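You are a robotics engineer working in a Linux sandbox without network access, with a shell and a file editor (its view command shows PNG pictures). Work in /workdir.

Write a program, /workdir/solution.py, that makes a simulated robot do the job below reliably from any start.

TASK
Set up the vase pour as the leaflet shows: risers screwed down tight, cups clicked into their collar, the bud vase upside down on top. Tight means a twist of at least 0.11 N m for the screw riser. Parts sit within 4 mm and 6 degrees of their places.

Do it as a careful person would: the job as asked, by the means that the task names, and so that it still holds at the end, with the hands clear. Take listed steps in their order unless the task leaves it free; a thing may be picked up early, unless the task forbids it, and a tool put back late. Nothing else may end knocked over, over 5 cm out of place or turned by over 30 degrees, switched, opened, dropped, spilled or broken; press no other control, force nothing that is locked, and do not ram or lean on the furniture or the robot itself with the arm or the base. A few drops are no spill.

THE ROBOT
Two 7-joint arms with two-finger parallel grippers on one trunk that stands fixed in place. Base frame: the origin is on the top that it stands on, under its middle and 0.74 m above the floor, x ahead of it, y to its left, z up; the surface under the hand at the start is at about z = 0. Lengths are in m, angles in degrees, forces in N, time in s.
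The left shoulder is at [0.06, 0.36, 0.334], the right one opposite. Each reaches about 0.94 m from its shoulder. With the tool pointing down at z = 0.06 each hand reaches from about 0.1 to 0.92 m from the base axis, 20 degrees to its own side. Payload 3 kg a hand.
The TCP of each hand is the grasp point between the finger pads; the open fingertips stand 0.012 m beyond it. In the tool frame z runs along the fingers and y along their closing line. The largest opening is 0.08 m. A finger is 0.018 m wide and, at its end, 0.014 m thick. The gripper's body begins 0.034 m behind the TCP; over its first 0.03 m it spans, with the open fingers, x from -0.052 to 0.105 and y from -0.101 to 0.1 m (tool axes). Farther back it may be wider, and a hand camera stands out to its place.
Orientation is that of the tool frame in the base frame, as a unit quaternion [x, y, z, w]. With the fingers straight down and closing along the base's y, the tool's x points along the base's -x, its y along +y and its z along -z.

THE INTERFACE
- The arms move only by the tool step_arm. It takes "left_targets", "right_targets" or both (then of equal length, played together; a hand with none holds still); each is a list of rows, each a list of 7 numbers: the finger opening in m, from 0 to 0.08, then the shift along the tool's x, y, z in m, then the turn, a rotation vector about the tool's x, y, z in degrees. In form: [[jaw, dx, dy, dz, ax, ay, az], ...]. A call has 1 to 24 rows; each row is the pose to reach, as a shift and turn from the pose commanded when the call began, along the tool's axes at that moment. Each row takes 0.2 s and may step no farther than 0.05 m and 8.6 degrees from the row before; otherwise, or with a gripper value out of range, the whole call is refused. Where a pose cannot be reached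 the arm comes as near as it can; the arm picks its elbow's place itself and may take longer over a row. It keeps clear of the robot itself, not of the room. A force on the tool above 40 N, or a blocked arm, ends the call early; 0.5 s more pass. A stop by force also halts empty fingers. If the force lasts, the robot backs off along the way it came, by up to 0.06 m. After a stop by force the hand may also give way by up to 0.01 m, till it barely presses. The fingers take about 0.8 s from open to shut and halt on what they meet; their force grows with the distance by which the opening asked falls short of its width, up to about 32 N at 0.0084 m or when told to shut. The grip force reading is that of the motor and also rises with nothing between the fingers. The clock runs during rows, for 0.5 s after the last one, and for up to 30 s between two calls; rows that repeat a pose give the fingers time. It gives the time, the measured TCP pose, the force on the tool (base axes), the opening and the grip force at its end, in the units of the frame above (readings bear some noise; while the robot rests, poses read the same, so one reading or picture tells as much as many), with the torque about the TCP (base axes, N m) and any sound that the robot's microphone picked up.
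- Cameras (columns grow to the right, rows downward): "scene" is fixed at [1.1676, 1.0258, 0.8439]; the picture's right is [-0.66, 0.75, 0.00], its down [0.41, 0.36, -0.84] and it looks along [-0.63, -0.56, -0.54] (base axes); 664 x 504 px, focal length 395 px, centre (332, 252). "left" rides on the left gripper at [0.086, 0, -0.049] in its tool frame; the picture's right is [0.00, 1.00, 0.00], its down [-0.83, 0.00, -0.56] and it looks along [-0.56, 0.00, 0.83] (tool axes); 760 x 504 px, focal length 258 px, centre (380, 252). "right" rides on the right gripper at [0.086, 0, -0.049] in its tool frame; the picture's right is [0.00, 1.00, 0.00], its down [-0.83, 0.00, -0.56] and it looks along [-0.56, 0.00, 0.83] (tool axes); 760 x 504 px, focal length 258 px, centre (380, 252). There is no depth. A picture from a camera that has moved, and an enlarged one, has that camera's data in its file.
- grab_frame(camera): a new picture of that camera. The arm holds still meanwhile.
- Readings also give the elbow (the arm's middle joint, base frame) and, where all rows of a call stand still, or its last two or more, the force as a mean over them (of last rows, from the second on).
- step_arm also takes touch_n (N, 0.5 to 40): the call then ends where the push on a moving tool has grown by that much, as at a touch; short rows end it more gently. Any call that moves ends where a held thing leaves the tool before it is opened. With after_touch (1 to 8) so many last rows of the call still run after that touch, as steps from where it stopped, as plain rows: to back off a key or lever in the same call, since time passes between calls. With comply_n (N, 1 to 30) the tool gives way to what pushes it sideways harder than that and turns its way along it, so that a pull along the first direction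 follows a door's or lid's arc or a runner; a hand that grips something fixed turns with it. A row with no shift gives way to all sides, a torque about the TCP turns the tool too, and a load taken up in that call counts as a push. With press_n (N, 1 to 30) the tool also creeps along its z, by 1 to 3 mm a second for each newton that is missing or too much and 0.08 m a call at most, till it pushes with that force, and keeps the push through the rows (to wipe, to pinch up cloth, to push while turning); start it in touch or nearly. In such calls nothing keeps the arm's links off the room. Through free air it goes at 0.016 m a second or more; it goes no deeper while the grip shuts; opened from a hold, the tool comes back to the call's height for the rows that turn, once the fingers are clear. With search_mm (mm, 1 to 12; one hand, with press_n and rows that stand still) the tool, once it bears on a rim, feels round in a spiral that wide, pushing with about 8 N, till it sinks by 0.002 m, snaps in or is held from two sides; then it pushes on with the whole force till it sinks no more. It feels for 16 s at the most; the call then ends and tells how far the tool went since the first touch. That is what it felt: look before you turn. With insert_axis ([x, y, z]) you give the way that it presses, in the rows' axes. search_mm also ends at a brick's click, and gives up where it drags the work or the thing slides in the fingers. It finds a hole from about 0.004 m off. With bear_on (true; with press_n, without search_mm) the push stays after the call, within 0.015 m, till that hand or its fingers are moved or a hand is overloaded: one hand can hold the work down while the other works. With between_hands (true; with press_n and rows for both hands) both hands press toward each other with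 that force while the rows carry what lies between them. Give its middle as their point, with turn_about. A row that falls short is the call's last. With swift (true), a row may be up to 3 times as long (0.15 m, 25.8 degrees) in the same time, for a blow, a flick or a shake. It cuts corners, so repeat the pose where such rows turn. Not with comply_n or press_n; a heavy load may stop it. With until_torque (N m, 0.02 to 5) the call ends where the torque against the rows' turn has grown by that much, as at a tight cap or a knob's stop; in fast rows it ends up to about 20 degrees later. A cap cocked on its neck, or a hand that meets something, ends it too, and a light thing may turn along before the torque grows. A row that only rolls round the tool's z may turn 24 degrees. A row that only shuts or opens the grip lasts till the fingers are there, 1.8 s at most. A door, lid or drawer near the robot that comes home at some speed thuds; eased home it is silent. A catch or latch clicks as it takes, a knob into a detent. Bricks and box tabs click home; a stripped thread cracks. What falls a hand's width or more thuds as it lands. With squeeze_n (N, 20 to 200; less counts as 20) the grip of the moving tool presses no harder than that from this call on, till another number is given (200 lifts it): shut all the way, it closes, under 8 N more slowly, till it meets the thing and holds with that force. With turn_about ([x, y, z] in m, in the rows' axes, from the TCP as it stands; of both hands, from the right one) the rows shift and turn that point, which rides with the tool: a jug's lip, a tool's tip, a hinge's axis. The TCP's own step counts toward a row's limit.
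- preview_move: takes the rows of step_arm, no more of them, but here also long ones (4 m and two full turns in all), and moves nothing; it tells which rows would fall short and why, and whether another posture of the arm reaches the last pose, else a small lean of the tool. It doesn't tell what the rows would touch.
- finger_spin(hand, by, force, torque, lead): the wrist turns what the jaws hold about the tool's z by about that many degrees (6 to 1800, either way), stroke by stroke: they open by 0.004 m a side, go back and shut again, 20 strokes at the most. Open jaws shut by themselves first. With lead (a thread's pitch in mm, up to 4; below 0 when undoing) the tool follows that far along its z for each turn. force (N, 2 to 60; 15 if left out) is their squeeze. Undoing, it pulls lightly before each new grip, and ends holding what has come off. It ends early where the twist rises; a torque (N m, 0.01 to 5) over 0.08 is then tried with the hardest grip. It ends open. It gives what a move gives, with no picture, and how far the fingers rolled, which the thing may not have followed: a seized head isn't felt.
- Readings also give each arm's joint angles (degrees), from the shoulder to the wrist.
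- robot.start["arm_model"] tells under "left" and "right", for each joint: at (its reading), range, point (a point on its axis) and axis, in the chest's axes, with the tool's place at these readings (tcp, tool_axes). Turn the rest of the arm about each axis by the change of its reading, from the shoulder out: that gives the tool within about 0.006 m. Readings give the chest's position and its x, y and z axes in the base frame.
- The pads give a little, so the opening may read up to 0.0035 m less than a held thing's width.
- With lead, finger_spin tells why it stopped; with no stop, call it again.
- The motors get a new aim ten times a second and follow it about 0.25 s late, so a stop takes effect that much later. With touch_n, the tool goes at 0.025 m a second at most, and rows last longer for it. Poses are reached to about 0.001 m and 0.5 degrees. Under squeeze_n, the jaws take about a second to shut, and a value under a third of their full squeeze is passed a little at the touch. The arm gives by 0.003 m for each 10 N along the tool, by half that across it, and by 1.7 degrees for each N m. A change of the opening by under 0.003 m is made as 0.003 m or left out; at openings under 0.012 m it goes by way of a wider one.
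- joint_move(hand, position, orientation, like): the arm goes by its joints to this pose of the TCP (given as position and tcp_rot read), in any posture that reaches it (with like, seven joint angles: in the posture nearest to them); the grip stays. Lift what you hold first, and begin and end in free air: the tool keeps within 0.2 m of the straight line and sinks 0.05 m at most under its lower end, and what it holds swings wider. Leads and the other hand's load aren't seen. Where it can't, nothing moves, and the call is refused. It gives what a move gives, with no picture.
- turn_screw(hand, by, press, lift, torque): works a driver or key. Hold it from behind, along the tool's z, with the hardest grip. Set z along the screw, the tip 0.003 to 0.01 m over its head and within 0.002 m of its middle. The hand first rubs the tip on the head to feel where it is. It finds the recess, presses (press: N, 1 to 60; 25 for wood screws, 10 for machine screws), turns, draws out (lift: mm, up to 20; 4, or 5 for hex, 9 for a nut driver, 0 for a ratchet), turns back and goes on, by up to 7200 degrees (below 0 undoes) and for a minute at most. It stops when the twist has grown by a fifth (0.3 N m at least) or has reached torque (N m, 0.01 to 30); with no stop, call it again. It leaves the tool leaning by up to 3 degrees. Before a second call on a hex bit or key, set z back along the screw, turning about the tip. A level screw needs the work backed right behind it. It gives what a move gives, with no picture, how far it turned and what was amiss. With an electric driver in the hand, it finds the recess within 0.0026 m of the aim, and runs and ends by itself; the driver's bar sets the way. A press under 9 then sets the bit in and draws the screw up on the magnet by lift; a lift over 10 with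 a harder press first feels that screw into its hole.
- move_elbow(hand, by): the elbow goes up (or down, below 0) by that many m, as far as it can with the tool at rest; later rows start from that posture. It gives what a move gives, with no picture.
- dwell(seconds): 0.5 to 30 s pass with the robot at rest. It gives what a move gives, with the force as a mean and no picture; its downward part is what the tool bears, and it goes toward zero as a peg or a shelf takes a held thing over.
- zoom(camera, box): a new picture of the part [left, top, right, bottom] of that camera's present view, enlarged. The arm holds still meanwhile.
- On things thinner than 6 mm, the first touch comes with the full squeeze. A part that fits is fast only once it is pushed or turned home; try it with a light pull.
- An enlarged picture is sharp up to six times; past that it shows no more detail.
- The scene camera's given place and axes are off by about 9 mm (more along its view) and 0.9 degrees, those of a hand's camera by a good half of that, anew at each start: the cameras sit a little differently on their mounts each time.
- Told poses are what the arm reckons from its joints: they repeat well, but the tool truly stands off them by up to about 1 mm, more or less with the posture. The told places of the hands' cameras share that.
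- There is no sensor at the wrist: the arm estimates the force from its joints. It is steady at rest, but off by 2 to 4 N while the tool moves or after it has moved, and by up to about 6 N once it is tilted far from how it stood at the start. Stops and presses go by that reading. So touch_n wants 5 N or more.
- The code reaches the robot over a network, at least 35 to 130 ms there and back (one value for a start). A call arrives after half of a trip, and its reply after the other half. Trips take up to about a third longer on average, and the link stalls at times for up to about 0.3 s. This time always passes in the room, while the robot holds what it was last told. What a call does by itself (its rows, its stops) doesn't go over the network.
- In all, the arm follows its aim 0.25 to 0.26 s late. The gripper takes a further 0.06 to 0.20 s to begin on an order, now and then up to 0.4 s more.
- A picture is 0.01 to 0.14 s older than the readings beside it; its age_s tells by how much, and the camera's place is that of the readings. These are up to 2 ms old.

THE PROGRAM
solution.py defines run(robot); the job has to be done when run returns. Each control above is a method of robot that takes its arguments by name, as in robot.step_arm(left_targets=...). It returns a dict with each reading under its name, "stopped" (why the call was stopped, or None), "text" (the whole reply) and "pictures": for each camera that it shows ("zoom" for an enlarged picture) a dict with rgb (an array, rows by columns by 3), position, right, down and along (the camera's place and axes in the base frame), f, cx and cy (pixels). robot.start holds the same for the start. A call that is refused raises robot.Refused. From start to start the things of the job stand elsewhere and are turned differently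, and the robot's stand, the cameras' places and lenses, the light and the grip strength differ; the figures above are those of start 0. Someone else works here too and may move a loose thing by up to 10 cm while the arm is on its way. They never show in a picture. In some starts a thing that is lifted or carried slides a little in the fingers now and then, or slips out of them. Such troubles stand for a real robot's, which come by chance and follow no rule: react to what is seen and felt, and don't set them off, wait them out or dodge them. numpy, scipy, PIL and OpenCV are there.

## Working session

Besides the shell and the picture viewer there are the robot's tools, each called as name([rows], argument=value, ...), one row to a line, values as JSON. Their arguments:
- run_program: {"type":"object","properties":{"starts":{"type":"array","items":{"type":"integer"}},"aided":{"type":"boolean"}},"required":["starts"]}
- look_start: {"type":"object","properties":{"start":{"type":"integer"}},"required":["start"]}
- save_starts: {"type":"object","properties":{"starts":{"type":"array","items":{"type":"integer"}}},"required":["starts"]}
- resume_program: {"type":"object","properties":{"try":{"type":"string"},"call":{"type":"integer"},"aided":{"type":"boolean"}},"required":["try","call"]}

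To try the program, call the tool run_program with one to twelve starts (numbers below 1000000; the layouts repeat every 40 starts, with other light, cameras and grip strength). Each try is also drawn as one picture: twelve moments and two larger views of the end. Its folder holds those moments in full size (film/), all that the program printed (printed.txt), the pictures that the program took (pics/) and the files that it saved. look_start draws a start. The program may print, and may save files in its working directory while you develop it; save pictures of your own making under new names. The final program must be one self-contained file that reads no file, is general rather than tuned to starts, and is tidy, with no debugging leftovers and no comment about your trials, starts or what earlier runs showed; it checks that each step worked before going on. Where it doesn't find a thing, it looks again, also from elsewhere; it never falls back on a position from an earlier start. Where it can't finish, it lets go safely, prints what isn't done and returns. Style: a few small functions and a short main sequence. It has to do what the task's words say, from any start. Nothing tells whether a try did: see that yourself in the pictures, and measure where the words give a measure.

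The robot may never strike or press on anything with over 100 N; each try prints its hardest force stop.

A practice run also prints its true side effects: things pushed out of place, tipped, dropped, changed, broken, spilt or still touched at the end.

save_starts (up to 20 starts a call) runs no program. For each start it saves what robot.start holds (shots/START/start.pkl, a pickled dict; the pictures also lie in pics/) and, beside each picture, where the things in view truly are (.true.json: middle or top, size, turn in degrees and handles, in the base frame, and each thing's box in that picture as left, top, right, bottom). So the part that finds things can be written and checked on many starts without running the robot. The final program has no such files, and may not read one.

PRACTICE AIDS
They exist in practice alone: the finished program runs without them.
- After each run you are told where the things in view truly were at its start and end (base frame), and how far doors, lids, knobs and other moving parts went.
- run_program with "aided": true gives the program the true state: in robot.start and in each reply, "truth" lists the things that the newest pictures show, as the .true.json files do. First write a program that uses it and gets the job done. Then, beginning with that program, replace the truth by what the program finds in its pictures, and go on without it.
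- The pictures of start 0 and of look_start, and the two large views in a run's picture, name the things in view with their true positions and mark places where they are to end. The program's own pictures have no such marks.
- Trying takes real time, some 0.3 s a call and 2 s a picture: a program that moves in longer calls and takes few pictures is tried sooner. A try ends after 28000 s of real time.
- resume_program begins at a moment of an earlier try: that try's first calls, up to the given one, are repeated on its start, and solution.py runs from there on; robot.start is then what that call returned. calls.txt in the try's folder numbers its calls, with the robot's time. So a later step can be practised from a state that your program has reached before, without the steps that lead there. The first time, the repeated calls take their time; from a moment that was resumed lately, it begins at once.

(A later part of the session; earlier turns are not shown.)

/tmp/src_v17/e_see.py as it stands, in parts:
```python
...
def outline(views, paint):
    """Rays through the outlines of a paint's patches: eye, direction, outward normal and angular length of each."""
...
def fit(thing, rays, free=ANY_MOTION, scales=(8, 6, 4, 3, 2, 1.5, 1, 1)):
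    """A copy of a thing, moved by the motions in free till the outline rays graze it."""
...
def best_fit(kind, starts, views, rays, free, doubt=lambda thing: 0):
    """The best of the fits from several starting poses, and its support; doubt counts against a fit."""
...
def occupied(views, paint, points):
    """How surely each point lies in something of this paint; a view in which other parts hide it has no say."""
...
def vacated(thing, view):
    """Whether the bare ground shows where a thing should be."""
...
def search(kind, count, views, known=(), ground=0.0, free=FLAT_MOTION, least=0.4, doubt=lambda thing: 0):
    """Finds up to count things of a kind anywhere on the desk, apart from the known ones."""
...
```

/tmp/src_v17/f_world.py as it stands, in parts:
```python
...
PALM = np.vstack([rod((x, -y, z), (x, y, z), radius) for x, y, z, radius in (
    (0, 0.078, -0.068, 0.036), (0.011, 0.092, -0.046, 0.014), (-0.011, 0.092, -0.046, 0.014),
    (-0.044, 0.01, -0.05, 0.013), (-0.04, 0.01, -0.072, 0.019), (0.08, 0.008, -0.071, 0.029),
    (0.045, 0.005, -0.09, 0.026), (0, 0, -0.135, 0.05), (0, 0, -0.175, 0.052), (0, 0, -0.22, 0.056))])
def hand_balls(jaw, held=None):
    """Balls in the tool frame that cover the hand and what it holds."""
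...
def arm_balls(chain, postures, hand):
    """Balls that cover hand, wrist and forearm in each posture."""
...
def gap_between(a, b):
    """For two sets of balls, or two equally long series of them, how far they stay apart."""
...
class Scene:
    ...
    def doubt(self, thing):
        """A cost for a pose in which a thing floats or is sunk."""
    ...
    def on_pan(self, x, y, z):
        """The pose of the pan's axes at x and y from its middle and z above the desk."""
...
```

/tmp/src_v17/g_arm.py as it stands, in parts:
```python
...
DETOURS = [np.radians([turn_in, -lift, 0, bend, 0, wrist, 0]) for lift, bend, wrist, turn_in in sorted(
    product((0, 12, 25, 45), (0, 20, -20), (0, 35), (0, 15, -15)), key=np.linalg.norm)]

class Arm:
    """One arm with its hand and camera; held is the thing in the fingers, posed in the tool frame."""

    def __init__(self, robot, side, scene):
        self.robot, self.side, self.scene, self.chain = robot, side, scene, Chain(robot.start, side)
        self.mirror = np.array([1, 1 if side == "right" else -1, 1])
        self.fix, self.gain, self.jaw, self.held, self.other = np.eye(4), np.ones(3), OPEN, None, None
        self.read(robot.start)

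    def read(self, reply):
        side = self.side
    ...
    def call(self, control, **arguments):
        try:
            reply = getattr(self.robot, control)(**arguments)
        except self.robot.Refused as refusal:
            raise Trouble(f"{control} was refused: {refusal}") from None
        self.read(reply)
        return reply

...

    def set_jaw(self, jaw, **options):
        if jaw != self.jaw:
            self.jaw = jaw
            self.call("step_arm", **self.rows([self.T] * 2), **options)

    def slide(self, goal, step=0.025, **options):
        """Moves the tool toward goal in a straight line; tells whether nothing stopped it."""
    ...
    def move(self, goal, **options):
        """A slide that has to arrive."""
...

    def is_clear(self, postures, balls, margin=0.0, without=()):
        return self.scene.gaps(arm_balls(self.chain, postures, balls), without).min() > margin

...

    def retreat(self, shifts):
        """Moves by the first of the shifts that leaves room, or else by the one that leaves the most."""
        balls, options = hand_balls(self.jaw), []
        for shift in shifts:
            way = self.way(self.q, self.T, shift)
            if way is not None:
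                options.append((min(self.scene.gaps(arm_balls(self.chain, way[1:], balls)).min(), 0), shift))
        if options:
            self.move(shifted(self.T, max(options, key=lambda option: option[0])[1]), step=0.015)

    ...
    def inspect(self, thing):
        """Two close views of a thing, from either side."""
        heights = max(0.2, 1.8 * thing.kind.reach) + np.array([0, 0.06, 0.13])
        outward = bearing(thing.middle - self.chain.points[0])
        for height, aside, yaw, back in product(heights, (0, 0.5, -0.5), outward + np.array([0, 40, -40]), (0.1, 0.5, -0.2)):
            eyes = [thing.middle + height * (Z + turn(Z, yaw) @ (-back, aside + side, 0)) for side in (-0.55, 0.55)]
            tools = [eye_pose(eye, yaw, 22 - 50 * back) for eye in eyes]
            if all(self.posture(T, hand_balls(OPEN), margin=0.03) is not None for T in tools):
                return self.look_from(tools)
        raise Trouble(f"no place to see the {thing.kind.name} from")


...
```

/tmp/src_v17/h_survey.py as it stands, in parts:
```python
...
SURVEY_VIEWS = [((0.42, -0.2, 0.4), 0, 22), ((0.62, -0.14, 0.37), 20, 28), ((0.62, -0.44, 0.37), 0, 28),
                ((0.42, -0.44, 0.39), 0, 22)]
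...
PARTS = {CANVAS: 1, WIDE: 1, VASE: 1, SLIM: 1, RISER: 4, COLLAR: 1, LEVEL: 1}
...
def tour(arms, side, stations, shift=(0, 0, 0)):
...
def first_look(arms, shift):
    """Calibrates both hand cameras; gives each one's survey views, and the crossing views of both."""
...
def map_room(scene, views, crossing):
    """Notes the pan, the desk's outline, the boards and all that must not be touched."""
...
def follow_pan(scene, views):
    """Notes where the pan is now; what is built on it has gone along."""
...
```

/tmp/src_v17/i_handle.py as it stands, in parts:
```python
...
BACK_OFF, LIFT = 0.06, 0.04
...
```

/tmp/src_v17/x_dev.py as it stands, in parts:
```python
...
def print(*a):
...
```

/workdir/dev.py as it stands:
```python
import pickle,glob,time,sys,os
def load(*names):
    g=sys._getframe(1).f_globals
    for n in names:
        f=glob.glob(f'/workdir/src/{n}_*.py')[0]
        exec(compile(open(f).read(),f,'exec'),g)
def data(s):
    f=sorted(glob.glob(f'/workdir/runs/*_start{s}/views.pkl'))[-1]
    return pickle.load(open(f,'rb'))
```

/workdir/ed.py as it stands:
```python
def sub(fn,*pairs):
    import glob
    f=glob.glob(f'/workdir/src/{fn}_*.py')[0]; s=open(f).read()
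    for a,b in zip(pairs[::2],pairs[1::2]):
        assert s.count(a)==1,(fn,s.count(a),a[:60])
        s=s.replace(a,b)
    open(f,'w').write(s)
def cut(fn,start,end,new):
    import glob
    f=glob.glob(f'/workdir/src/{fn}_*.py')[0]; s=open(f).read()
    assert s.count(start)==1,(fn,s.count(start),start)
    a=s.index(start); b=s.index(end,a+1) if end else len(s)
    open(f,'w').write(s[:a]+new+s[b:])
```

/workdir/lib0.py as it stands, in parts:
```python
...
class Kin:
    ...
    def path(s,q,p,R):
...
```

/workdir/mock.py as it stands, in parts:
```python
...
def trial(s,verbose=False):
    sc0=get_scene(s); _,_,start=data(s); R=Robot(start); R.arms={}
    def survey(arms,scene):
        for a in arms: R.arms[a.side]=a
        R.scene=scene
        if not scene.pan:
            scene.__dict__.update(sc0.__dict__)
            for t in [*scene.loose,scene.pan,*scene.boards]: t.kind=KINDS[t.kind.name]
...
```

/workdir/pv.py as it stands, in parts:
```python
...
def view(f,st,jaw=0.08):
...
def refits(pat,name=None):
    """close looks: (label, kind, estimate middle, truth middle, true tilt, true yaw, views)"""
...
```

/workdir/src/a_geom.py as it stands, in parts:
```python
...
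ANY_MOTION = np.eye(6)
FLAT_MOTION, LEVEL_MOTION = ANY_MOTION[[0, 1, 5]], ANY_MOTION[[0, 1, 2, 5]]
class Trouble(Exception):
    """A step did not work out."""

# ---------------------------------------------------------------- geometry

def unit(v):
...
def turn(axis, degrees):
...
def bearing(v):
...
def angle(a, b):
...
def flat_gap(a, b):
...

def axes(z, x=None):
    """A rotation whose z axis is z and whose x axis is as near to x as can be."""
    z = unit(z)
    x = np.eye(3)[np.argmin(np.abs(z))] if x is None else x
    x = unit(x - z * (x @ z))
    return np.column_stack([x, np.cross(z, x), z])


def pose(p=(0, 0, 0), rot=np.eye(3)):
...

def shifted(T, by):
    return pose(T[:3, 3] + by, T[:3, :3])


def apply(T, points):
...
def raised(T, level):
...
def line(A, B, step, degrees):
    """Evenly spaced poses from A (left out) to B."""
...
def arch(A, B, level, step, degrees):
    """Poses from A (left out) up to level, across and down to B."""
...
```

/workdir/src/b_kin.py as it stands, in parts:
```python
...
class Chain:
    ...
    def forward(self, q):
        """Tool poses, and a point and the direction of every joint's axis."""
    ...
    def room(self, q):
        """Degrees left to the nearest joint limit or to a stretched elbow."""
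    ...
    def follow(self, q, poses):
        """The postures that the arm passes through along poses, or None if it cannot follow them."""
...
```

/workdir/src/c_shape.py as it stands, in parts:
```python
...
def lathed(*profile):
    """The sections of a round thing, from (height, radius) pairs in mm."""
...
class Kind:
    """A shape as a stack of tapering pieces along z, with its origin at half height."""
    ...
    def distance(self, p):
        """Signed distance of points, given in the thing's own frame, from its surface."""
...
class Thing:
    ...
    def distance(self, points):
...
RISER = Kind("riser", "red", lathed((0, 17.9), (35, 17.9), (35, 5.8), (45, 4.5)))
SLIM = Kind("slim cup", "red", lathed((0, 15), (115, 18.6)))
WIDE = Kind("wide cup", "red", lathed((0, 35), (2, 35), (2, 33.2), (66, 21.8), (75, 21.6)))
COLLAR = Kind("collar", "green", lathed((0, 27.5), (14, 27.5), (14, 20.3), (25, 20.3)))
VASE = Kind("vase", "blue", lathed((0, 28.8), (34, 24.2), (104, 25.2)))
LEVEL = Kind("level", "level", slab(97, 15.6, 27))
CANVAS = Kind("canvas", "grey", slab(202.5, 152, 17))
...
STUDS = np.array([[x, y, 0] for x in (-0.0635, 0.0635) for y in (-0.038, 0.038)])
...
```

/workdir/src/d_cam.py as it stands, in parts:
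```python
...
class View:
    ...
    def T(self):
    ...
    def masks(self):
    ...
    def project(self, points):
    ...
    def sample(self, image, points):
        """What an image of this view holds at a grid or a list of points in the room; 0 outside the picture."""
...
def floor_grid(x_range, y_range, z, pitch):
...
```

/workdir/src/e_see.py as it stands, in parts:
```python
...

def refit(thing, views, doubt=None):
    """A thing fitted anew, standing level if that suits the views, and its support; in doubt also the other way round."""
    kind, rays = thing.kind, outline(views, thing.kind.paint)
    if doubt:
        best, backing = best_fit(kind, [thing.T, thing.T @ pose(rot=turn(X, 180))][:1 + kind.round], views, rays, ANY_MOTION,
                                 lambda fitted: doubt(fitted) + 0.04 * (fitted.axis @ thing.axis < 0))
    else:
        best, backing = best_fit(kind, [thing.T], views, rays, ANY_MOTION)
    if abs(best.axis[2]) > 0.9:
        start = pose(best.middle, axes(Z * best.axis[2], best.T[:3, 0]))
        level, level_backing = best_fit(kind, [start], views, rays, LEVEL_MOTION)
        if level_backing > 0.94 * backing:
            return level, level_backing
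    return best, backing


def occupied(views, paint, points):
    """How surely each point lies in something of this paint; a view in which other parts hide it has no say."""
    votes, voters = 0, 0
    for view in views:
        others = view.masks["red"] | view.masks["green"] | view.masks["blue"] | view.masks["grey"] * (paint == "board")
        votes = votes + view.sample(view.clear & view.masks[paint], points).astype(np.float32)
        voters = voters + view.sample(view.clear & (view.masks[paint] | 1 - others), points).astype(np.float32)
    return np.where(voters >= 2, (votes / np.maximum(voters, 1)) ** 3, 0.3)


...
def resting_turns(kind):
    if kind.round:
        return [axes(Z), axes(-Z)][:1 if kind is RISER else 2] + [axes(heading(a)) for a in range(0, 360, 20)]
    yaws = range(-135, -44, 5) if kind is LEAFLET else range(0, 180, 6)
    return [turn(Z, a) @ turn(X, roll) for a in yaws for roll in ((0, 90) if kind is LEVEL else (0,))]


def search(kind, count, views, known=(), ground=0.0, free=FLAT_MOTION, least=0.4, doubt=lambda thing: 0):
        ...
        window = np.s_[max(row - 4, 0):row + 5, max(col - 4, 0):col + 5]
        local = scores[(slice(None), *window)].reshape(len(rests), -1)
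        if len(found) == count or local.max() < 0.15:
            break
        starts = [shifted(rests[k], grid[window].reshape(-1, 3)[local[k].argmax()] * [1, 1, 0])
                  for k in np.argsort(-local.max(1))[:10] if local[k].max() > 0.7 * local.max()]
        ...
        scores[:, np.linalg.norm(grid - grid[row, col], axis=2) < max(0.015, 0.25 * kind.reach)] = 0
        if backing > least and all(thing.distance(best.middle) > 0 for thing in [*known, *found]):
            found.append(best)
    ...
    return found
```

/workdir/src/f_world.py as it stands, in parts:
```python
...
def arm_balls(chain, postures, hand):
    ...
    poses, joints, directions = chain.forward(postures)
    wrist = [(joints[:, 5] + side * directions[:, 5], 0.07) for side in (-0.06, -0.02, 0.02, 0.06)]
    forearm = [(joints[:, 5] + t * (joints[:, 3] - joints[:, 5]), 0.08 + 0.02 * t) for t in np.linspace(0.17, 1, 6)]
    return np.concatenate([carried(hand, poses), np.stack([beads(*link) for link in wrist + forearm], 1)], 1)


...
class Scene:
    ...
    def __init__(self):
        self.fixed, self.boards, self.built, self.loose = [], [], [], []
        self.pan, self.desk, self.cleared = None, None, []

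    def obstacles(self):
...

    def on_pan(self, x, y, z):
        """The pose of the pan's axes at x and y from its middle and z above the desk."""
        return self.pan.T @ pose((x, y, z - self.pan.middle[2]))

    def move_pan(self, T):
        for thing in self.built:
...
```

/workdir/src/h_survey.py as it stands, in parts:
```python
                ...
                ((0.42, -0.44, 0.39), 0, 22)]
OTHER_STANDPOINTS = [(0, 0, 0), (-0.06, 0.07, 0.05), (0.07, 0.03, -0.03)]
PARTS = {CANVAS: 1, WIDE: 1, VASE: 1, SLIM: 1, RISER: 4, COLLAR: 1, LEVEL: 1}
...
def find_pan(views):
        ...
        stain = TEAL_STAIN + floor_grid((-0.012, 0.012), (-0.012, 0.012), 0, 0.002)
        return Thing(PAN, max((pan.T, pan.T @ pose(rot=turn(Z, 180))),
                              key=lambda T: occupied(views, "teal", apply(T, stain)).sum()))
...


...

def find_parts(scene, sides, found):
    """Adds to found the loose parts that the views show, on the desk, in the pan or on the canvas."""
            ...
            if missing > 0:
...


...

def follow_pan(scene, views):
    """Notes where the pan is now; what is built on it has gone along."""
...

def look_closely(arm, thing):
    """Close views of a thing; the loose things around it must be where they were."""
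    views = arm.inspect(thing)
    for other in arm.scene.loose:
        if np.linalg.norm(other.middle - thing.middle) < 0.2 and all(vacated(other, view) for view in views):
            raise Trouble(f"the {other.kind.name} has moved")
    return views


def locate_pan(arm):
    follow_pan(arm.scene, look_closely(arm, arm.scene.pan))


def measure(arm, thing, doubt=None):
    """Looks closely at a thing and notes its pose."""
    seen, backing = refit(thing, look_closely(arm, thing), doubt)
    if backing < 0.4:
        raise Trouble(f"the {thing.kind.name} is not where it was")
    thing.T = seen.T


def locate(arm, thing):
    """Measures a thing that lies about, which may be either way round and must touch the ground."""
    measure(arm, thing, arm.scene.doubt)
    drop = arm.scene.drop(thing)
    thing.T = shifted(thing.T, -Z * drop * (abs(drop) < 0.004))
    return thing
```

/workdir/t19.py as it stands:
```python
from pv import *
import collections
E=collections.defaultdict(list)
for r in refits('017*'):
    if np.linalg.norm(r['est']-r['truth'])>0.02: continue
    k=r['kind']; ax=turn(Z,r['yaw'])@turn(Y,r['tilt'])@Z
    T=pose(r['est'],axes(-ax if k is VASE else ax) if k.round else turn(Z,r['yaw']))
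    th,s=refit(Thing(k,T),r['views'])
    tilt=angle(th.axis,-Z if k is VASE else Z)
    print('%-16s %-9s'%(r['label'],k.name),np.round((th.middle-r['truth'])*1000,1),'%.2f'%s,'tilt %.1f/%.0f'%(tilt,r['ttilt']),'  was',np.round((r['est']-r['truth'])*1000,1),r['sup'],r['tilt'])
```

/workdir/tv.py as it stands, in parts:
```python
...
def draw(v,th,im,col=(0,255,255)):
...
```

```bash
cd /workdir && python3 - <<'E'
import json,glob,collections
S=collections.defaultdict(set)
for f in glob.glob('shots/*/pics/000_scene.true.json'):
    d=json.load(open(f))
    for t in (d if isinstance(d,list) else d['things']):
        if 'size' in t: S[t['name']].add(tuple(t['size'])+((t['foot_top_z'][0],) if t['name'] in('drip pan','white canvas','leaflet') else ()))
print(len(glob.glob('shots/*')))
for k,v in S.items(): print(k,v)
E
ls shots | tr '\n' ' '; sed -i 's/^SEAT_DEPTH = .*/SEAT_DEPTH = {}/' src/k_job.py; python3 t19.py
```

```text
20
drip pan {(0.27, 0.215, 0.028, 0.0)}
white canvas {(0.203, 0.152, 0.017, 0.036)}
pocket level {(0.1, 0.016, 0.028)}
wide cup {(0.07, 0.07, 0.075)}
bud vase {(0.058, 0.058, 0.104)}
screw riser {(0.036, 0.034, 0.045)}
cup collar {(0.056, 0.056, 0.025)}
slim cup {(0.038, 0.036, 0.115)}
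parts board {(0.22, 0.29, 0.009), (0.22, 0.29, 0.049)}
leaflet {(0.42, 0.193, 0.265, 0.0)}
0 1 10 11 12 13 14 15 16 17 18 19 2 3 4 5 6 7 8 9 017_start0:43    riser     [ 0.3 -0.   0.7] 0.84 tilt 88.9/90   was [ 0.2 -0.1  0.7] 0.83 89.4
017_start0:65    riser     [0.9 0.4 0.3] 0.88 tilt 0.0/0   was [0.9 0.4 0.2] 0.88 0.0
017_start0:94    riser     [ 1.   0.4 -0.1] 0.78 tilt 0.0/0   was [ 1.   0.3 -0.2] 0.79 0.0
017_start0:158   riser     [ 0.6 -0.7  0.2] 0.88 tilt 90.6/90   was [ 0.6 -0.7  0. ] 0.88 90.8
017_start0:179   riser     [0.8 0.2 0.7] 0.86 tilt 0.0/0   was [0.8 0.1 0.5] 0.86 0.0
017_start0:216   riser     [1.2 0.3 0.6] 0.88 tilt 89.9/90   was [1.2 0.3 0.5] 0.88 89.5
017_start0:238   riser     [0.8 1.1 1. ] 0.91 tilt 0.0/0   was [0.9 1.  0.8] 0.91 0.0
017_start0:302   riser     [0.9 0.4 0.3] 0.88 tilt 89.5/90   was [0.9 0.4 0.2] 0.88 89.1
017_start0:379   riser     [-0.2  1.   0.6] 0.62 tilt 0.0/0   was [ 0.  1. -1.] 0.67 0.0
017_start1:43    riser     [-0.1 -0.3 -0.4] 0.81 tilt 0.0/0   was [-0.2 -0.4 -0.7] 0.78 0.0
017_start1:79    riser     [ 0.2 -0.1 -0.2] 0.83 tilt 0.0/0   was [ 0.2 -0.1 -0.2] 0.82 0.0
017_start1:115   riser     [ 0.4  0.7 -0.1] 0.81 tilt 88.4/90   was [ 0.4  0.6 -0.1] 0.81 88.3
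017_start1:137   riser     [-0.2  0.2 -0.4] 0.84 tilt 0.0/0   was [-0.1  0.3 -0.3] 0.74 0.0
017_start1:174   riser     [ 0.4  0.4 -0.4] 0.88 tilt 91.8/90   was [ 0.4  0.3 -0.5] 0.88 91.6
017_start1:195   riser     [ 0.5  0.4 -0.5] 0.85 tilt 0.0/0   was [ 0.5  0.5 -0.4] 0.75 0.0
017_start1:238   canvas    [ 0.2 -0.4 -0.1] 0.96 tilt 0.0/0   was [ 0.2 -0.4 -0.1] 0.96 0.0
017_start1:282   canvas    [-0.9  0.1 -0.5] 0.47 tilt 0.0/0   was [-0.9  0.1 -0.5] 0.47 0.0
017_start1:286   level     [-0.2 -0.3 -0.4] 0.89 tilt 0.0/0   was [-0.2 -0.3 -0.4] 0.89 0.0
017_start1:306   level     [ 0.5  0.2 -0.7] 0.89 tilt 0.0/0   was [ 0.5  0.2 -0.7] 0.89 0.0
017_start1:313   wide cup  [ 0.4 -0.4  0.7] 0.89 tilt 0.0/0   was [ 0.7 -0.5 -0.2] 0.72 0.0
017_start1:331   wide cup  [ 0.8 -0.4  1.5] 0.89 tilt 0.0/0   was [ 1.2 -0.4  0.6] 0.52 0.0
017_start1:336   collar    [-0.4 -0.4 -0.8] 0.90 tilt 16.8/19   was [-0.4 -0.4 -0.8] 0.9 16.7
017_start1:340   wide cup  [1.1 0.4 0.2] 0.92 tilt 0.0/0   was [ 1.3  0.7 -1.2] 0.51 0.0
017_start1:375   collar    [0.9 0.4 0.4] 0.90 tilt 0.0/0   was [0.9 0.4 0.4] 0.9 0.0
017_start1:379   slim cup  [ 0.3 -0.  -0.9] 0.93 tilt 88.6/89   was [ 0.3  0.  -0.9] 0.92 88.6
017_start1:417   slim cup  [ 0.3  0.3 -1.3] 0.92 tilt 88.1/89   was [ 0.3  0.3 -1.3] 0.92 88.2
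017_start1:439   slim cup  [0.  0.8 0.5] 0.72 tilt 0.0/0   was [0.  0.7 0.4] 0.72 0.0
017_start1:443   collar    [0.9 0.4 0.6] 0.91 tilt 0.0/0   was [0.9 0.4 0.6] 0.91 0.0
017_start1:478   slim cup  [-1.3  4.1  1. ] 0.69 tilt 5.2/0   was [0.7 3.8 0.9] 0.56 4.0
017_start1:483   slim cup  [ 0.6 -0.5  1.6] 0.71 tilt 0.0/0   was [ 0.5 -1.1  1.1] 0.6 0.0
017_start1:487   vase      [ 0.4 -0.2  1.1] 0.82 tilt 0.0/0   was [ 0.4 -0.2  1.4] 0.82 0.0
017_start1:530   slim cup  [3.1 0.2 1. ] 0.70 tilt 3.4/0   was [3.6 0.7 0.9] 0.57 3.7
017_start1:535   vase      [ 0.6  1.7 -2.1] 0.76 tilt 89.5/88   was [ 0.6  1.6 -1.9] 0.77 89.0
017_start1:556   vase      [ 0.3 -0.5 -1.6] 0.79 tilt 166.3/166   was [ 0.3 -0.4 -1.7] 0.78 166.4
017_start12:43   riser     [-0.9 -0.1  0.1] 0.83 tilt 90.4/90   was [-0.9 -0.1  0.1] 0.83 90.5
017_start12:83   riser     [ 0.4 -0.3 -0.5] 0.90 tilt 90.0/90   was [ 0.4 -0.3 -0.5] 0.9 90.4
017_start12:105  riser     [ 0.1  0.8 -0.4] 0.88 tilt 0.0/0   was [ 0.2  0.8 -0.5] 0.86 0.0
017_start12:137  riser     [ 0.   1.1 -0.4] 0.86 tilt 0.0/0   was [ 0.1  1.1 -0.5] 0.85 0.0
017_start12:175  riser     [-0.3  1.2 -0.3] 0.87 tilt 90.9/90   was [-0.3  1.2 -0.3] 0.87 91.0
017_start14:43   riser     [-0.3 -0.8 -0.1] 0.83 tilt 89.3/90   was [-0.3 -0.8 -0.1] 0.83 89.1
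017_start14:67   riser     [ 0.2 -0.6 -0.7] 0.87 tilt 0.0/0   was [ 0.2 -0.7 -0.8] 0.86 0.0
017_start14:106  riser     [-0.1 -1.   0.1] 0.77 tilt 94.2/90   was [-0.1 -1.   0.1] 0.77 94.2
017_start14:127  riser     [-0.3 -0.7 -0.8] 0.76 tilt 0.0/0   was [-0.1 -0.6 -0.6] 0.63 0.0
017_start14:163  riser     [-0.2  0.1 -0.2] 0.82 tilt 89.2/90   was [-0.2  0.  -0.3] 0.81 89.0
017_start14:187  riser     [-0.2 -0.8 -0.9] 0.81 tilt 0.0/0   was [ 0.  -0.9 -1. ] 0.72 0.0
017_start14:223  riser     [ 0.3 -0.8 -0.7] 0.89 tilt 88.9/90   was [ 0.3 -0.8 -0.8] 0.88 88.9
017_start14:244  riser     [ 0.3 -1.2 -1.2] 0.83 tilt 0.0/0   was [ 0.4 -1.1 -0.8] 0.7 0.0
017_start14:288  canvas    [-1.5 -1.3 -1. ] 0.98 tilt 0.0/0   was [-1.5 -1.3 -1. ] 0.98 0.0
017_start14:332  canvas    [-1.5 -0.7 -0.5] 0.42 tilt 0.0/0   was [-1.5 -0.7 -0.5] 0.42 0.0
017_start14:336  level     [-0.4 -0.1 -0.3] 0.87 tilt 0.0/0   was [-0.4 -0.1 -0.3] 0.87 0.0
017_start14:356  level     [ 0.1 -1.  -0.7] 0.92 tilt 0.0/0   was [ 0.1 -1.  -0.7] 0.92 0.0
017_start14:362  wide cup  [-1.9 -1.  -0.3] 0.89 tilt 0.0/0   was [-1.6 -0.8 -0.8] 0.65 0.0
017_start14:380  wide cup  [-1.4 -1.4  0.7] 0.86 tilt 0.0/0   was [-1.4 -1.8 -0.5] 0.47 0.0
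017_start14:396  wide cup  [-1.7 -1.4  0.5] 0.86 tilt 0.0/0   was [-1.8 -1.5 -0.5] 0.48 0.0
017_start14:402  collar    [ 0.1 -0.8 -1.1] 0.90 tilt 0.0/0   was [ 0.1 -0.8 -1.1] 0.9 0.0
017_start14:406  wide cup  [ 0.  -0.8  0.3] 0.88 tilt 0.0/0   was [ 0.1 -0.6 -1.3] 0.49 0.0
017_start14:443  collar    [ 0.4 -0.2  0.2] 0.90 tilt 0.0/0   was [ 0.4 -0.2  0.2] 0.91 0.0
017_start14:447  slim cup  [ 0.   0.1 -0.7] 0.89 tilt 87.6/89   was [ 0.1  0.  -1.2] 0.89 88.1
017_start14:469  slim cup  [ 0.1 -0.4  0.2] 0.75 tilt 0.0/0   was [ 0.  -0.7 -0.2] 0.7 0.0
017_start14:473  collar    [ 0.4 -0.4  0.3] 0.90 tilt 0.0/0   was [ 0.4 -0.4  0.3] 0.9 0.0
017_start14:508  slim cup  [ 2.2 -1.3  0.1] 0.70 tilt 2.9/0   was [ 3.  -0.7 -0.2] 0.66 3.5
017_start14:514  slim cup  [-0.8 -1.3  1.5] 0.75 tilt 2.0/0   was [-0.4 -1.1  1.4] 0.72 2.1
017_start14:518  vase      [-1.5 -1.4 -0.1] 0.77 tilt 0.0/0   was [-1.6 -1.5  0.2] 0.77 0.0
017_start14:560  slim cup  [-0.7 -1.2  1.7] 0.76 tilt 2.0/0   was [-0.4 -1.2  1.6] 0.73 2.2
017_start14:564  vase      [-2.4 -1.3 -0.1] 0.83 tilt 89.1/88   was [-2.5 -1.3 -0.1] 0.83 89.1
017_start14:588  vase      [-1.8 -1.  -0.8] 0.89 tilt 180.0/180   was [-1.8 -1.  -0.8] 0.89 180.0
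```

```bash
cd /workdir && python3 - <<'E'
from ed import *
cut('e','def refit(','def occupied(',
'''def settled(thing):
    """The nearest pose in which a thing would stand or lie on level ground."""
    kind, up = thing.kind, thing.T[2, :3]
    if kind.round and abs(up[2]) < 0.7:
        rests = [unit(unit(up * (X + Y)) + Z * slope) for slope in np.arange(-0.2, 0.2, 0.004)]
        rest = max(rests, key=lambda rest: (kind.skin @ rest).min())
    else:
        rest = max([X, Y, Z, -X, -Y, -Z], key=lambda rest: rest @ up)
    return thing.T @ pose(rot=turn(np.cross(rest, up), angle(rest, up)))


def refit(thing, views, doubt=None):
    """A thing fitted anew, resting level if that suits the views, and its support; in doubt also the other way round."""
    kind, rays = thing.kind, outline(views, thing.kind.paint)
    if doubt and kind.round:
        best, backing = best_fit(kind, [thing.T, thing.T @ FLIP], views, rays, ANY_MOTION,
                                 lambda fitted: doubt(fitted) + 0.04 * (fitted.axis @ thing.axis < 0))
    else:
        best, backing = best_fit(kind, [thing.T], views, rays, ANY_MOTION)
    level, level_backing = best_fit(kind, [settled(best)], views, rays, LEVEL_MOTION)
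    return (level, level_backing) if level_backing > 0.94 * backing else (best, backing)


def lacks_vial(level, views):
    """Whether the views look at the face of the level that is taken for its top, and no vial shows there."""
    face = apply(level.T, floor_grid((-0.012, 0.013), (-0.003, 0.004), LEVEL.height / 2, 0.003))
    facing = [view for view in views if angle(view.eye - level.middle, level.axis) < 70]
    return facing and all(view.sample(view.masks["yellow"], face).mean() < 0.1 for view in facing)


''')
sub('e','''    return [turn(Z, a) @ turn(X, roll) for a in yaws for roll in ((0, 90) if kind is LEVEL else (0,))]''',
'''    return [turn(Z, a) @ axes(up).T for a in yaws for up in ((Z, Y, X) if kind is LEVEL else (Z,))]''',
'''        if backing > least and all(thing.distance(best.middle) > 0 for thing in [*known, *found]):''',
'''        apart = all(thing.distance(best.middle) > 0.4 * kind.half.min() for thing in [*known, *found])
        if backing - doubt(best) > least and apart:''')
sub('a','''def axes(z, x=None):''','''def axes(z, x=None):''','''def shifted(T, by):''','''FLIP = pose(rot=turn(X, 180))


def shifted(T, by):''')
E
python3 - <<'E'
import sys; sys.path.insert(0,'/workdir')
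from pv import *
print(axes(Z),axes(Y).T@Y,axes(X).T@X)
for k in (RISER,SLIM,VASE,WIDE,COLLAR): print(k.name,angle(settled(Thing(k,pose(rot=axes(X+0.1*Z))))[:3,2],Z))
E
python3 t19.py | awk '$0!~/tilt 0.0\/0 /'
```

```text
[[1. 0. 0.]
 [0. 1. 0.]
 [0. 0. 1.]] [0. 0. 1.] [0. 0. 1.]
riser 90.00000000108848
slim cup 88.16716049569484
vase 91.83283950674634
wide cup 100.20397372205552
collar 101.30993247431421
017_start0:43    riser     [0.4 0.  0.6] 0.84 tilt 90.0/90   was [ 0.2 -0.1  0.7] 0.83 89.4
017_start0:158   riser     [ 0.6 -0.7  0.2] 0.88 tilt 90.0/90   was [ 0.6 -0.7  0. ] 0.88 90.8
017_start0:216   riser     [1.2 0.3 0.6] 0.88 tilt 90.0/90   was [1.2 0.3 0.5] 0.88 89.5
017_start0:302   riser     [0.9 0.4 0.3] 0.88 tilt 90.0/90   was [0.9 0.4 0.2] 0.88 89.1
017_start1:115   riser     [ 0.3  0.7 -0.1] 0.80 tilt 90.0/90   was [ 0.4  0.6 -0.1] 0.81 88.3
017_start1:174   riser     [ 0.4  0.5 -0.3] 0.88 tilt 90.0/90   was [ 0.4  0.3 -0.5] 0.88 91.6
017_start1:336   collar    [-0.4 -0.4 -0.8] 0.90 tilt 16.8/19   was [-0.4 -0.4 -0.8] 0.9 16.7
017_start1:379   slim cup  [ 0.2 -0.  -0.9] 0.93 tilt 88.2/89   was [ 0.3  0.  -0.9] 0.92 88.6
017_start1:417   slim cup  [ 0.3  0.3 -1.3] 0.92 tilt 88.2/89   was [ 0.3  0.3 -1.3] 0.92 88.2
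017_start1:478   slim cup  [-1.3  4.1  1. ] 0.69 tilt 5.2/0   was [0.7 3.8 0.9] 0.56 4.0
017_start1:530   slim cup  [3.1 0.2 1. ] 0.70 tilt 3.4/0   was [3.6 0.7 0.9] 0.57 3.7
017_start1:535   vase      [ 0.7  1.2 -1.8] 0.76 tilt 87.9/88   was [ 0.6  1.6 -1.9] 0.77 89.0
017_start1:556   vase      [ 0.3 -0.5 -1.6] 0.79 tilt 166.3/166   was [ 0.3 -0.4 -1.7] 0.78 166.4
017_start12:43   riser     [-0.9 -0.1  0.1] 0.83 tilt 90.0/90   was [-0.9 -0.1  0.1] 0.83 90.5
017_start12:83   riser     [ 0.4 -0.3 -0.5] 0.90 tilt 90.0/90   was [ 0.4 -0.3 -0.5] 0.9 90.4
017_start12:175  riser     [-0.4  1.2 -0.3] 0.87 tilt 90.0/90   was [-0.3  1.2 -0.3] 0.87 91.0
017_start14:43   riser     [-0.3 -0.8 -0.1] 0.83 tilt 90.0/90   was [-0.3 -0.8 -0.1] 0.83 89.1
017_start14:106  riser     [-0.5 -1.   0.6] 0.74 tilt 90.0/90   was [-0.1 -1.   0.1] 0.77 94.2
017_start14:163  riser     [-0.3  0.  -0.2] 0.82 tilt 90.0/90   was [-0.2  0.  -0.3] 0.81 89.0
017_start14:223  riser     [ 0.3 -0.7 -0.8] 0.89 tilt 90.0/90   was [ 0.3 -0.8 -0.8] 0.88 88.9
017_start14:447  slim cup  [ 0.1  0.3 -0.8] 0.90 tilt 88.2/89   was [ 0.1  0.  -1.2] 0.89 88.1
017_start14:508  slim cup  [ 2.2 -1.3  0.1] 0.70 tilt 2.9/0   was [ 3.  -0.7 -0.2] 0.66 3.5
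017_start14:514  slim cup  [-0.8 -1.3  1.5] 0.75 tilt 2.0/0   was [-0.4 -1.1  1.4] 0.72 2.1
017_start14:560  slim cup  [-0.7 -1.2  1.7] 0.76 tilt 2.0/0   was [-0.4 -1.2  1.6] 0.73 2.2
017_start14:564  vase      [-2.7 -1.4 -0.2] 0.82 tilt 87.9/88   was [-2.5 -1.3 -0.1] 0.83 89.1
017_start14:588  vase      [-1.8 -1.  -0.8] 0.89 tilt 180.0/180   was [-1.8 -1.  -0.8] 0.89 180.0
```

```bash
cd /workdir && cat > t20.py <<'E'
from pv import *
R=[r for r in refits('017*','slim cup') if r['est'][2]<0.1]
rays=[outline(r['views'],'red') for r in R]
for prof in [((0,15),(115,18.6)),((0,15.4),(115,18.4)),((0,15),(115,18)),((0,14.5),(115,18.3)),((0,14.5),(113,18),(113,19),(115,19)),((0,15),(113,17.8),(113,19),(115,19)),((0,14),(115,18.6)),((0,15),(114,18.6)),((0,15),(116,18.6))]:
    k=Kind('s','red',lathed(*prof)); out=[]
    for r,ry in zip(R,rays):
        ax=turn(Z,r['yaw'])@turn(Y,r['tilt'])@Z
        th,s=best_fit(k,[pose(r['est'],axes(ax))],r['views'],ry,ANY_MOTION); out.append('%.2f/%.1f'%(s,angle(th.axis,Z)))
    print(prof,*out)
ims=[]
for r in R[2:3]+R[4:5]:
  for v in r['views']:
    im=np.clip(v.rgb*v.gain,0,255).astype(np.uint8); 
    for ct in cv2.findContours(v.masks['red'],cv2.RETR_LIST,cv2.CHAIN_APPROX_NONE)[0]: cv2.polylines(im,[ct],True,(0,255,0),1)
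    draw(v,Thing(SLIM,pose(r['est'])),im); u=v.project(r['est']).astype(int); ims.append(cv2.resize(im[max(u[1]-110,0):,max(u[0]-110,0):][:220,:220],(400,400),interpolation=cv2.INTER_CUBIC))
Image.fromarray(np.hstack(ims)).save('m.png')
E
python3 t20.py
```

```text
((0, 15), (115, 18.6)) 0.93/88.6 0.92/88.1 0.74/0.7 0.89/87.6 0.76/0.6
((0, 15.4), (115, 18.4)) 0.92/88.2 0.90/87.4 0.72/0.9 0.86/87.0 0.74/0.9
((0, 15), (115, 18)) 0.94/88.3 0.95/87.6 0.77/0.5 0.85/86.7 0.81/0.4
((0, 14.5), (115, 18.3)) 0.93/88.6 0.94/88.4 0.80/0.2 0.87/87.3 0.83/0.2
((0, 14.5), (113, 18), (113, 19), (115, 19)) 0.92/88.7 0.94/88.4 0.83/0.3 0.86/87.4 0.85/0.3
((0, 15), (113, 17.8), (113, 19), (115, 19)) 0.92/88.4 0.93/87.7 0.80/0.7 0.86/87.1 0.82/0.6
((0, 14), (115, 18.6)) 0.90/89.0 0.93/89.2 0.83/0.1 0.87/88.0 0.85/0.2
((0, 15), (114, 18.6)) 0.93/88.6 0.92/88.6 0.74/0.6 0.90/87.5 0.77/0.5
((0, 15), (116, 18.6)) 0.90/88.6 0.90/87.7 0.73/0.8 0.88/87.8 0.75/0.8
```

View /workdir/m.png

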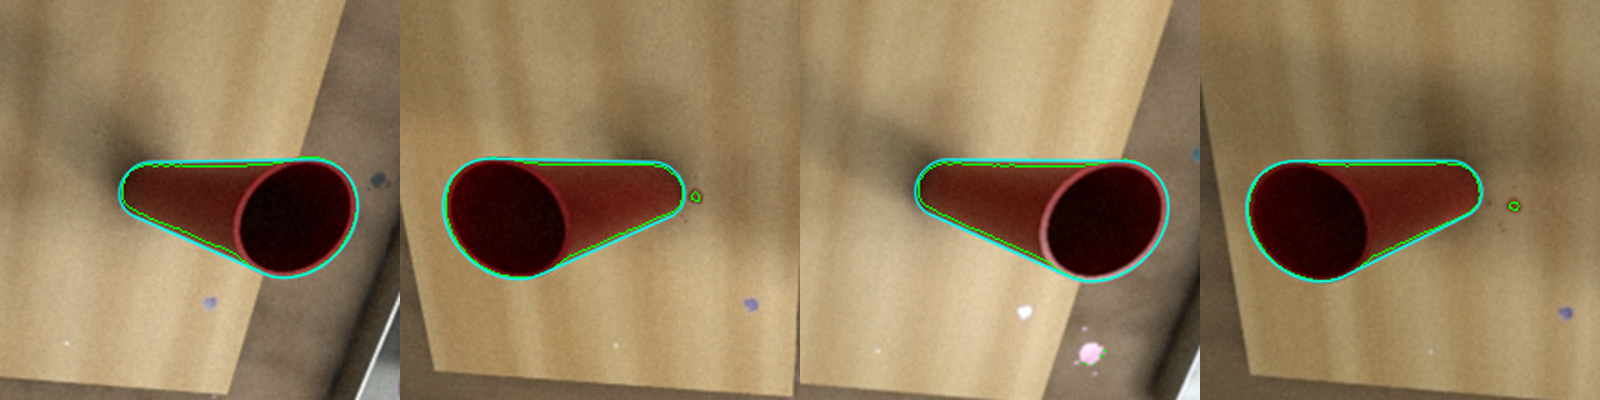

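```bash
cd /workdir && python3 - <<'E'
from ed import *
sub('c','lathed((0, 15), (115, 18.6))','lathed((0, 15.7), (4, 14.7), (115, 18.4))')
sub('f','''    wrist = [(joints[:, 5] + side * directions[:, 5], 0.07) for side in (-0.06, -0.02, 0.02, 0.06)]
    forearm = [(joints[:, 5] + t * (joints[:, 3] - joints[:, 5]), 0.08 + 0.02 * t) for t in np.linspace(0.17, 1, 6)]''',
'''    wrist = [(joints[:, 5] + side * directions[:, 5], 0.078) for side in (-0.06, -0.02, 0.02, 0.06)]
    forearm = [(joints[:, 5] + t * (joints[:, 3] - joints[:, 5]), 0.09 + 0.02 * t) for t in np.linspace(0.17, 1, 6)]''',
'''        self.pan, self.desk, self.cleared = None, None, []
''','''        self.pan, self.desk, self.cleared, self.setbacks = None, None, [], 0

    def part(self, kind):
        """The pan, or what was last built in of a kind, if anything."""
        return {thing.kind: thing for thing in [self.pan, *self.built]}.get(kind)

    def count(self, kind):
        return sum(thing.kind is kind for thing in self.built)

    def whims(self, count):
        """Chance costs that make the same plan less likely after each setback."""
        return np.random.uniform(0, 0.4 * min(self.setbacks, 3), count)
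''','''    def on_pan(self, x, y, z):
        """The pose of the pan's axes at x and y from its middle and z above the desk."""
        return self.pan.T @ pose((x, y, z - self.pan.middle[2]))

''','')

sub('g','''

class Arm:''','''LEVELS = (0, 0.075, 0.09, 0.11, 0.135, 0.16, 0.195, 0.23, 0.28, 0.33, 0.38)


class Arm:''')
cut('g','    def is_clear(','    def retreat(',
'''    def sink(self, goal):
        """Feels its way toward goal till the tool is held up; tells whether that happened."""
        while True:
            before = self.T
            if self.slide(goal, step=0.002, touch_n=5):
                return False
            if np.linalg.norm((self.T - before)[:3, 3]) < 0.0015:
                return True

    def is_clear(self, postures, balls, margin=0.0, without=()):
        return self.scene.gaps(arm_balls(self.chain, postures, balls), without).min() > margin

    def keeps_off(self, postures, balls, margin):
        """Whether the arm keeps a gap of margin, less only near the ends, when it passes through postures."""
        balls = arm_balls(self.chain, postures, balls)
        other = arm_balls(self.other.chain, self.other.q[None], PALM[::3])
        gaps, tips = np.column_stack([self.scene.gaps(balls), gap_between(balls, other)]), balls[:, len(PALM), :3]
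        need = [gaps[end] - 0.2 * np.abs(gaps[end]) - 0.0005 + 0.15 * np.linalg.norm(tips - tips[end], axis=1)[:, None]
                for end in (0, -1)]
        return np.all(gaps >= np.minimum(np.minimum(*need), margin))

    def way(self, posture, T, shift):
        """The postures on a straight way from T, or None."""
        return self.chain.follow(posture, [T, *line(T, shifted(T, shift), 0.015, 7)])

    def can_leave(self, posture, T, exits, balls, margin=0.0, without=()):
        ways = (self.way(posture, T, shift) for shift in exits)
        return all(way is not None and self.is_clear(way, balls, margin, without) for way in ways)

    def posture(self, T, balls, exits=(Z * 0.01,), margin=0.0, without=()):
        """A posture that reaches T and can leave it by each of the shifts in exits, or None."""
        return next((q for q in self.chain.postures(T) if self.can_leave(q, T, exits, balls, margin, without)), None)

    def swing(self, posture):
        """Goes to a posture by the joints, in pieces that bow little, so as to keep to the way that was checked."""
        between, size = (self.q + posture) / 2, np.abs(posture - self.q)
        middle, end = self.chain.forward(np.array([between, posture]))[0]
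        bow = (middle - (self.T + end) / 2)[:3, 3]
        if size[:6].max() < 1.2 and np.linalg.norm(bow) < 0.1 and middle[2, 3] > min(self.T[2, 3], end[2, 3]) - 0.025:
            with suppress(*[Refusal] * int(size.max() > 0.2)):
                if self.call("joint_move", hand=self.side, position=end[:3, 3].tolist(), like=np.degrees(posture).tolist(),
                             orientation=Rotation.from_matrix(end[:3, :3]).as_quat().tolist())["stopped"]:
                    raise Trouble(f"the {self.side} arm was held up")
                return
        self.swing(between)
        self.swing(posture)

    def glide(self, goal, exits=()):
        """Goes to goal by the lowest straight way after which the exits stay open; tells whether there is one."""
        balls = hand_balls(self.width, self.held)
        for level in LEVELS:
            postures = self.chain.follow(self.q, [self.T, *arch(self.T, goal, level, 0.02, 6)])
            if postures is not None and self.chain.room(postures[-1]) > 10 and self.keeps_off(postures, balls, 0.016):
                if self.can_leave(postures[-1], goal, exits, balls[:0]):
                    for stop in (raised(self.T, level), raised(goal, level), goal):
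                        self.move(stop)
                    return True
        return False

    def travel(self, goal, posture):
        """Swings to goal, rising and sinking at the ends and bending its way as far as the things between ask for."""
        balls, ends = hand_balls(self.width, self.held), []
        for level in LEVELS[:1] + LEVELS[3::2]:
            rise, sink = (Z * max(level - T[2, 3], 0) for T in (self.T, goal))
            up, down = self.way(self.q, self.T, rise), self.way(posture, goal, sink)
            if up is not None and down is not None and self.keeps_off(up, balls, 0) and self.is_clear(down, balls):
                ends.append((rise, sink, up[-1], down[-1]))
        for detour, (rise, sink, first, last) in product(DETOURS, ends):
            stops = [first, (first + last) / 2 + detour, last] if detour.any() else [first, last]
            postures = np.vstack([np.linspace(a, b, 4 + int(np.abs(a - b).max() / 0.07)) for a, b in zip(stops, stops[1:])])
            if self.chain.room(postures).min() > min(6, self.chain.room(first) - 1) and self.keeps_off(postures, balls, 0.03):
                self.move(shifted(self.T, rise))
                for stop in stops[1:]:
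                    self.swing(stop)
                return self.move(goal) if sink.any() else None
        if not self.glide(goal):
            raise Trouble(f"no free way for the {self.side} arm")

    def approach(self, T, posture, shift):
        """Goes to where a straight move back along shift ends at T; what is held is carried low and evenly."""
        if not (self.held and self.glide(shifted(T, shift), (-shift, -shift - BACK_OFF * T[:3, 2]))):
            self.travel(shifted(T, shift), self.way(posture, T, shift)[-1])

''')
sub('g','''            raise Trouble(f"{control} was refused: {refusal}") from None''','''            raise Refusal(f"{control} was refused: {refusal}") from None''',
'''LEVELS = (0,''','''BACK_OFF, LIFT = 0.06, 0.03
LEVELS = (0,''',
'''        balls, options = hand_balls(self.jaw), []''','''        balls, options = hand_balls(self.width, self.held), []''',
'''        outward = bearing(thing.middle - self.chain.points[0])
''','''        outward = bearing(thing.middle - self.chain.points[0]) + (0, 20, -20)[self.scene.setbacks % 3]
''','''    def set_jaw(self, jaw, **options):
        if jaw != self.jaw:''','''    def set_jaw(self, jaw, **options):
        if jaw != self.jaw or options:''')
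sub('a','''# ---------------------------------------------------------------- geometry''','''class Refusal(Trouble):
    """The robot would not take a call."""


class Blocked(Trouble):
    """The hand has no room at a point."""

    def __init__(self, text, point):
        super().__init__(text)
        self.point = point


# ---------------------------------------------------------------- geometry''')

cut('h','def survey(','def follow_pan(',
'''def recognise(scene, sides):
    """The loose things that still show where they were noted; what has shifted on the canvas counts as loose again."""
    found = []
    for thing in scene.loose + scene.built[len(STUDS):]:
        seen, backing = refit(thing, sides[int(thing.middle[1] > 0.05)])
        if thing in scene.built:
            if backing > 0.2 and flat_gap(seen.middle, thing.middle) < 0.008:
                continue
            scene.built.remove(thing)
        if backing > 0.5:
            found.append(seen)
    return found


def survey(arms, scene):
    """Finds the pan and all loose parts, looking again from elsewhere while one is missing."""
    for shift in np.roll(STANDPOINTS, -(scene.setbacks // 2), 0):
        try:
            if scene.pan:
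                sides = [tour(arms, side, SURVEY_VIEWS, shift) for side in (0, 1)]
                follow_pan(scene, sides[0] + sides[1])
            else:
                sides, crossing = first_look(arms, shift)
                map_room(scene, sides[0] + sides[1], crossing)
        except Trouble as trouble:
            print("Looking again:", trouble)
            continue
        scene.loose = recognise(scene, sides)
        find_parts(scene, sides)
        if len(scene.built + scene.loose) == sum(PARTS.values()):
            return
    if not scene.pan:
        raise Trouble("the desk could not be made out")


''')
cut('h','def find_parts(','def recognise(',
'''def find_parts(scene, sides):
    """Searches the desk, the pan and the canvas for the parts that are missing."""
    for kind, count in PARTS.items():
        near, far = sides[::-1] if kind in (CANVAS, WIDE, VASE) else sides
        for views, ground in product((near, far), (0.036, 0.047, 0.012) if kind is CANVAS else (0.006, 0.064)):
            known = scene.built + scene.loose
            missing = count - sum(thing.kind is kind for thing in known)
            if missing > 0:
                found = search(kind, missing, views, known + scene.fixed * (kind is not CANVAS), ground, ANY_MOTION, doubt=scene.doubt)
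                scene.loose += [thing for thing in found if cv2.pointPolygonTest(scene.desk, tuple(thing.middle[:2]), True) > -0.03]


''')
cut('h','def look_closely(','',
'''def look_closely(arm, thing):
    """Close views of a thing; the things around it must be where they were."""
    views = arm.inspect(thing)
    for other in arm.scene.loose + arm.scene.built[len(STUDS):]:
        if np.linalg.norm(other.middle - thing.middle) < 0.2 and all(vacated(other, view) for view in views):
            raise Trouble(f"the {other.kind.name} has moved")
    return views


def measure(arm, thing, doubt=None):
    """Looks closely at a thing and notes its pose, and in the same views that of the canvas under it."""
    scene, views = arm.scene, look_closely(arm, thing)
    if thing is scene.pan:
        return follow_pan(scene, views)
    seen, backing = refit(thing, views, doubt)
    if backing < (0.25 if thing.kind is CANVAS else 0.4) or any(other.distance(seen.middle) < 0 for other in scene.built
                                                                  if other.kind is thing.kind and other is not thing):
        scene.loose = [other for other in scene.loose if other is not thing]
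        raise Trouble(f"the {thing.kind.name} is not where it was")
    thing.T = seen.T @ FLIP if thing.kind is LEVEL and lacks_vial(seen, views) else seen.T
    canvas = scene.part(CANVAS)
    if canvas and canvas is not thing and flat_gap(thing.middle, canvas.middle) < 0.1:
        canvas.T = fit(canvas, outline(views, CANVAS.paint), FLAT_MOTION, (3, 2, 1.5, 1, 1)).T


def locate(arm, thing):
    """Measures a thing that lies about, which may be either way round and must touch the ground."""
    measure(arm, thing, arm.scene.doubt)
    drop = arm.scene.drop(thing)
    thing.T = shifted(thing.T, -Z * drop * (abs(drop) < 0.004))
    return thing
''')
sub('h','OTHER_STANDPOINTS = [','STANDPOINTS = [','pan.T, pan.T @ pose(rot=turn(Z, 180))','pan.T, pan.T @ pose(rot=turn(Z, 180))')
E
sed -n 1,200p src/g_arm.py | head -80
```

```text
# ---------------------------------------------------------------- the arms

DETOURS = [np.radians([turn_in, -lift, 0, bend, 0, wrist, 0]) for lift, bend, wrist, turn_in in sorted(
    product((0, 12, 25, 45), (0, 20, -20), (0, 35), (0, 15, -15)), key=np.linalg.norm)]
BACK_OFF, LIFT = 0.06, 0.03
LEVELS = (0, 0.075, 0.09, 0.11, 0.135, 0.16, 0.195, 0.23, 0.28, 0.33, 0.38)


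class Arm:
    """One arm with its hand and camera; held is the thing in the fingers, posed in the tool frame."""

    def __init__(self, robot, side, scene):
        self.robot, self.side, self.scene, self.chain = robot, side, scene, Chain(robot.start, side)
        self.mirror = np.array([1, 1 if side == "right" else -1, 1])
        self.fix, self.gain, self.jaw, self.held, self.other = np.eye(4), np.ones(3), OPEN, None, None
        self.read(robot.start)

    def read(self, reply):
        side = self.side
        self.T = pose(reply[f"{side}_position"], Rotation.from_quat(reply[f"{side}_tcp_rot"]).as_matrix())
        self.q, self.width = np.radians(reply[f"{side}_joint angles"]), reply[f"{side}_width"]
        if self.held and self.width < 0.5 * self.held.kind.half[1]:
            name, self.held = self.held.kind.name, None
            raise Trouble(f"the {name} is no longer in the fingers")

    def call(self, control, **arguments):
        try:
            reply = getattr(self.robot, control)(**arguments)
        except self.robot.Refused as refusal:
            raise Refusal(f"{control} was refused: {refusal}") from None
        self.read(reply)
        return reply

    def rows(self, poses):
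        moves = [inverse(self.T) @ T for T in poses]
        rows = [[self.jaw, *T[:3, 3], *Rotation.from_matrix(T[:3, :3]).as_rotvec(degrees=True)] for T in moves]
        return {f"{self.side}_targets": np.array(rows).tolist()}

    def set_jaw(self, jaw, **options):
        if jaw != self.jaw or options:
            self.jaw = jaw
            self.call("step_arm", **self.rows([self.T] * 2), **options)

    def slide(self, goal, step=0.025, **options):
        """Moves the tool toward goal in a straight line; tells whether nothing stopped it."""
        poses = line(self.T, goal, step, 7)
        return not any(self.call("step_arm", **self.rows(poses[k:k + 24]), **options)["stopped"]
                       for k in range(0, len(poses), 24))

    def move(self, goal, **options):
        """A slide that has to arrive."""
        if np.abs(goal - self.T).max() > 0.0005:
            if not self.slide(goal, **options) or np.linalg.norm((goal - self.T)[:3, 3]) > 0.005:
                raise Trouble(f"the {self.side} hand was held up")

    def sink(self, goal):
        """Feels its way toward goal till the tool is held up; tells whether that happened."""
        while True:
            before = self.T
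            if self.slide(goal, step=0.002, touch_n=5):
                return False
            if np.linalg.norm((self.T - before)[:3, 3]) < 0.0015:
                return True

    def is_clear(self, postures, balls, margin=0.0, without=()):
        return self.scene.gaps(arm_balls(self.chain, postures, balls), without).min() > margin

    def keeps_off(self, postures, balls, margin):
        """Whether the arm keeps a gap of margin, less only near the ends, when it passes through postures."""
        balls = arm_balls(self.chain, postures, balls)
        other = arm_balls(self.other.chain, self.other.q[None], PALM[::3])
        gaps, tips = np.column_stack([self.scene.gaps(balls), gap_between(balls, other)]), balls[:, len(PALM), :3]
        need = [gaps[end] - 0.2 * np.abs(gaps[end]) - 0.0005 + 0.15 * np.linalg.norm(tips - tips[end], axis=1)[:, None]
                for end in (0, -1)]
        return np.all(gaps >= np.minimum(np.minimum(*need), margin))

    def way(self, posture, T, shift):
        """The postures on a straight way from T, or None."""
```

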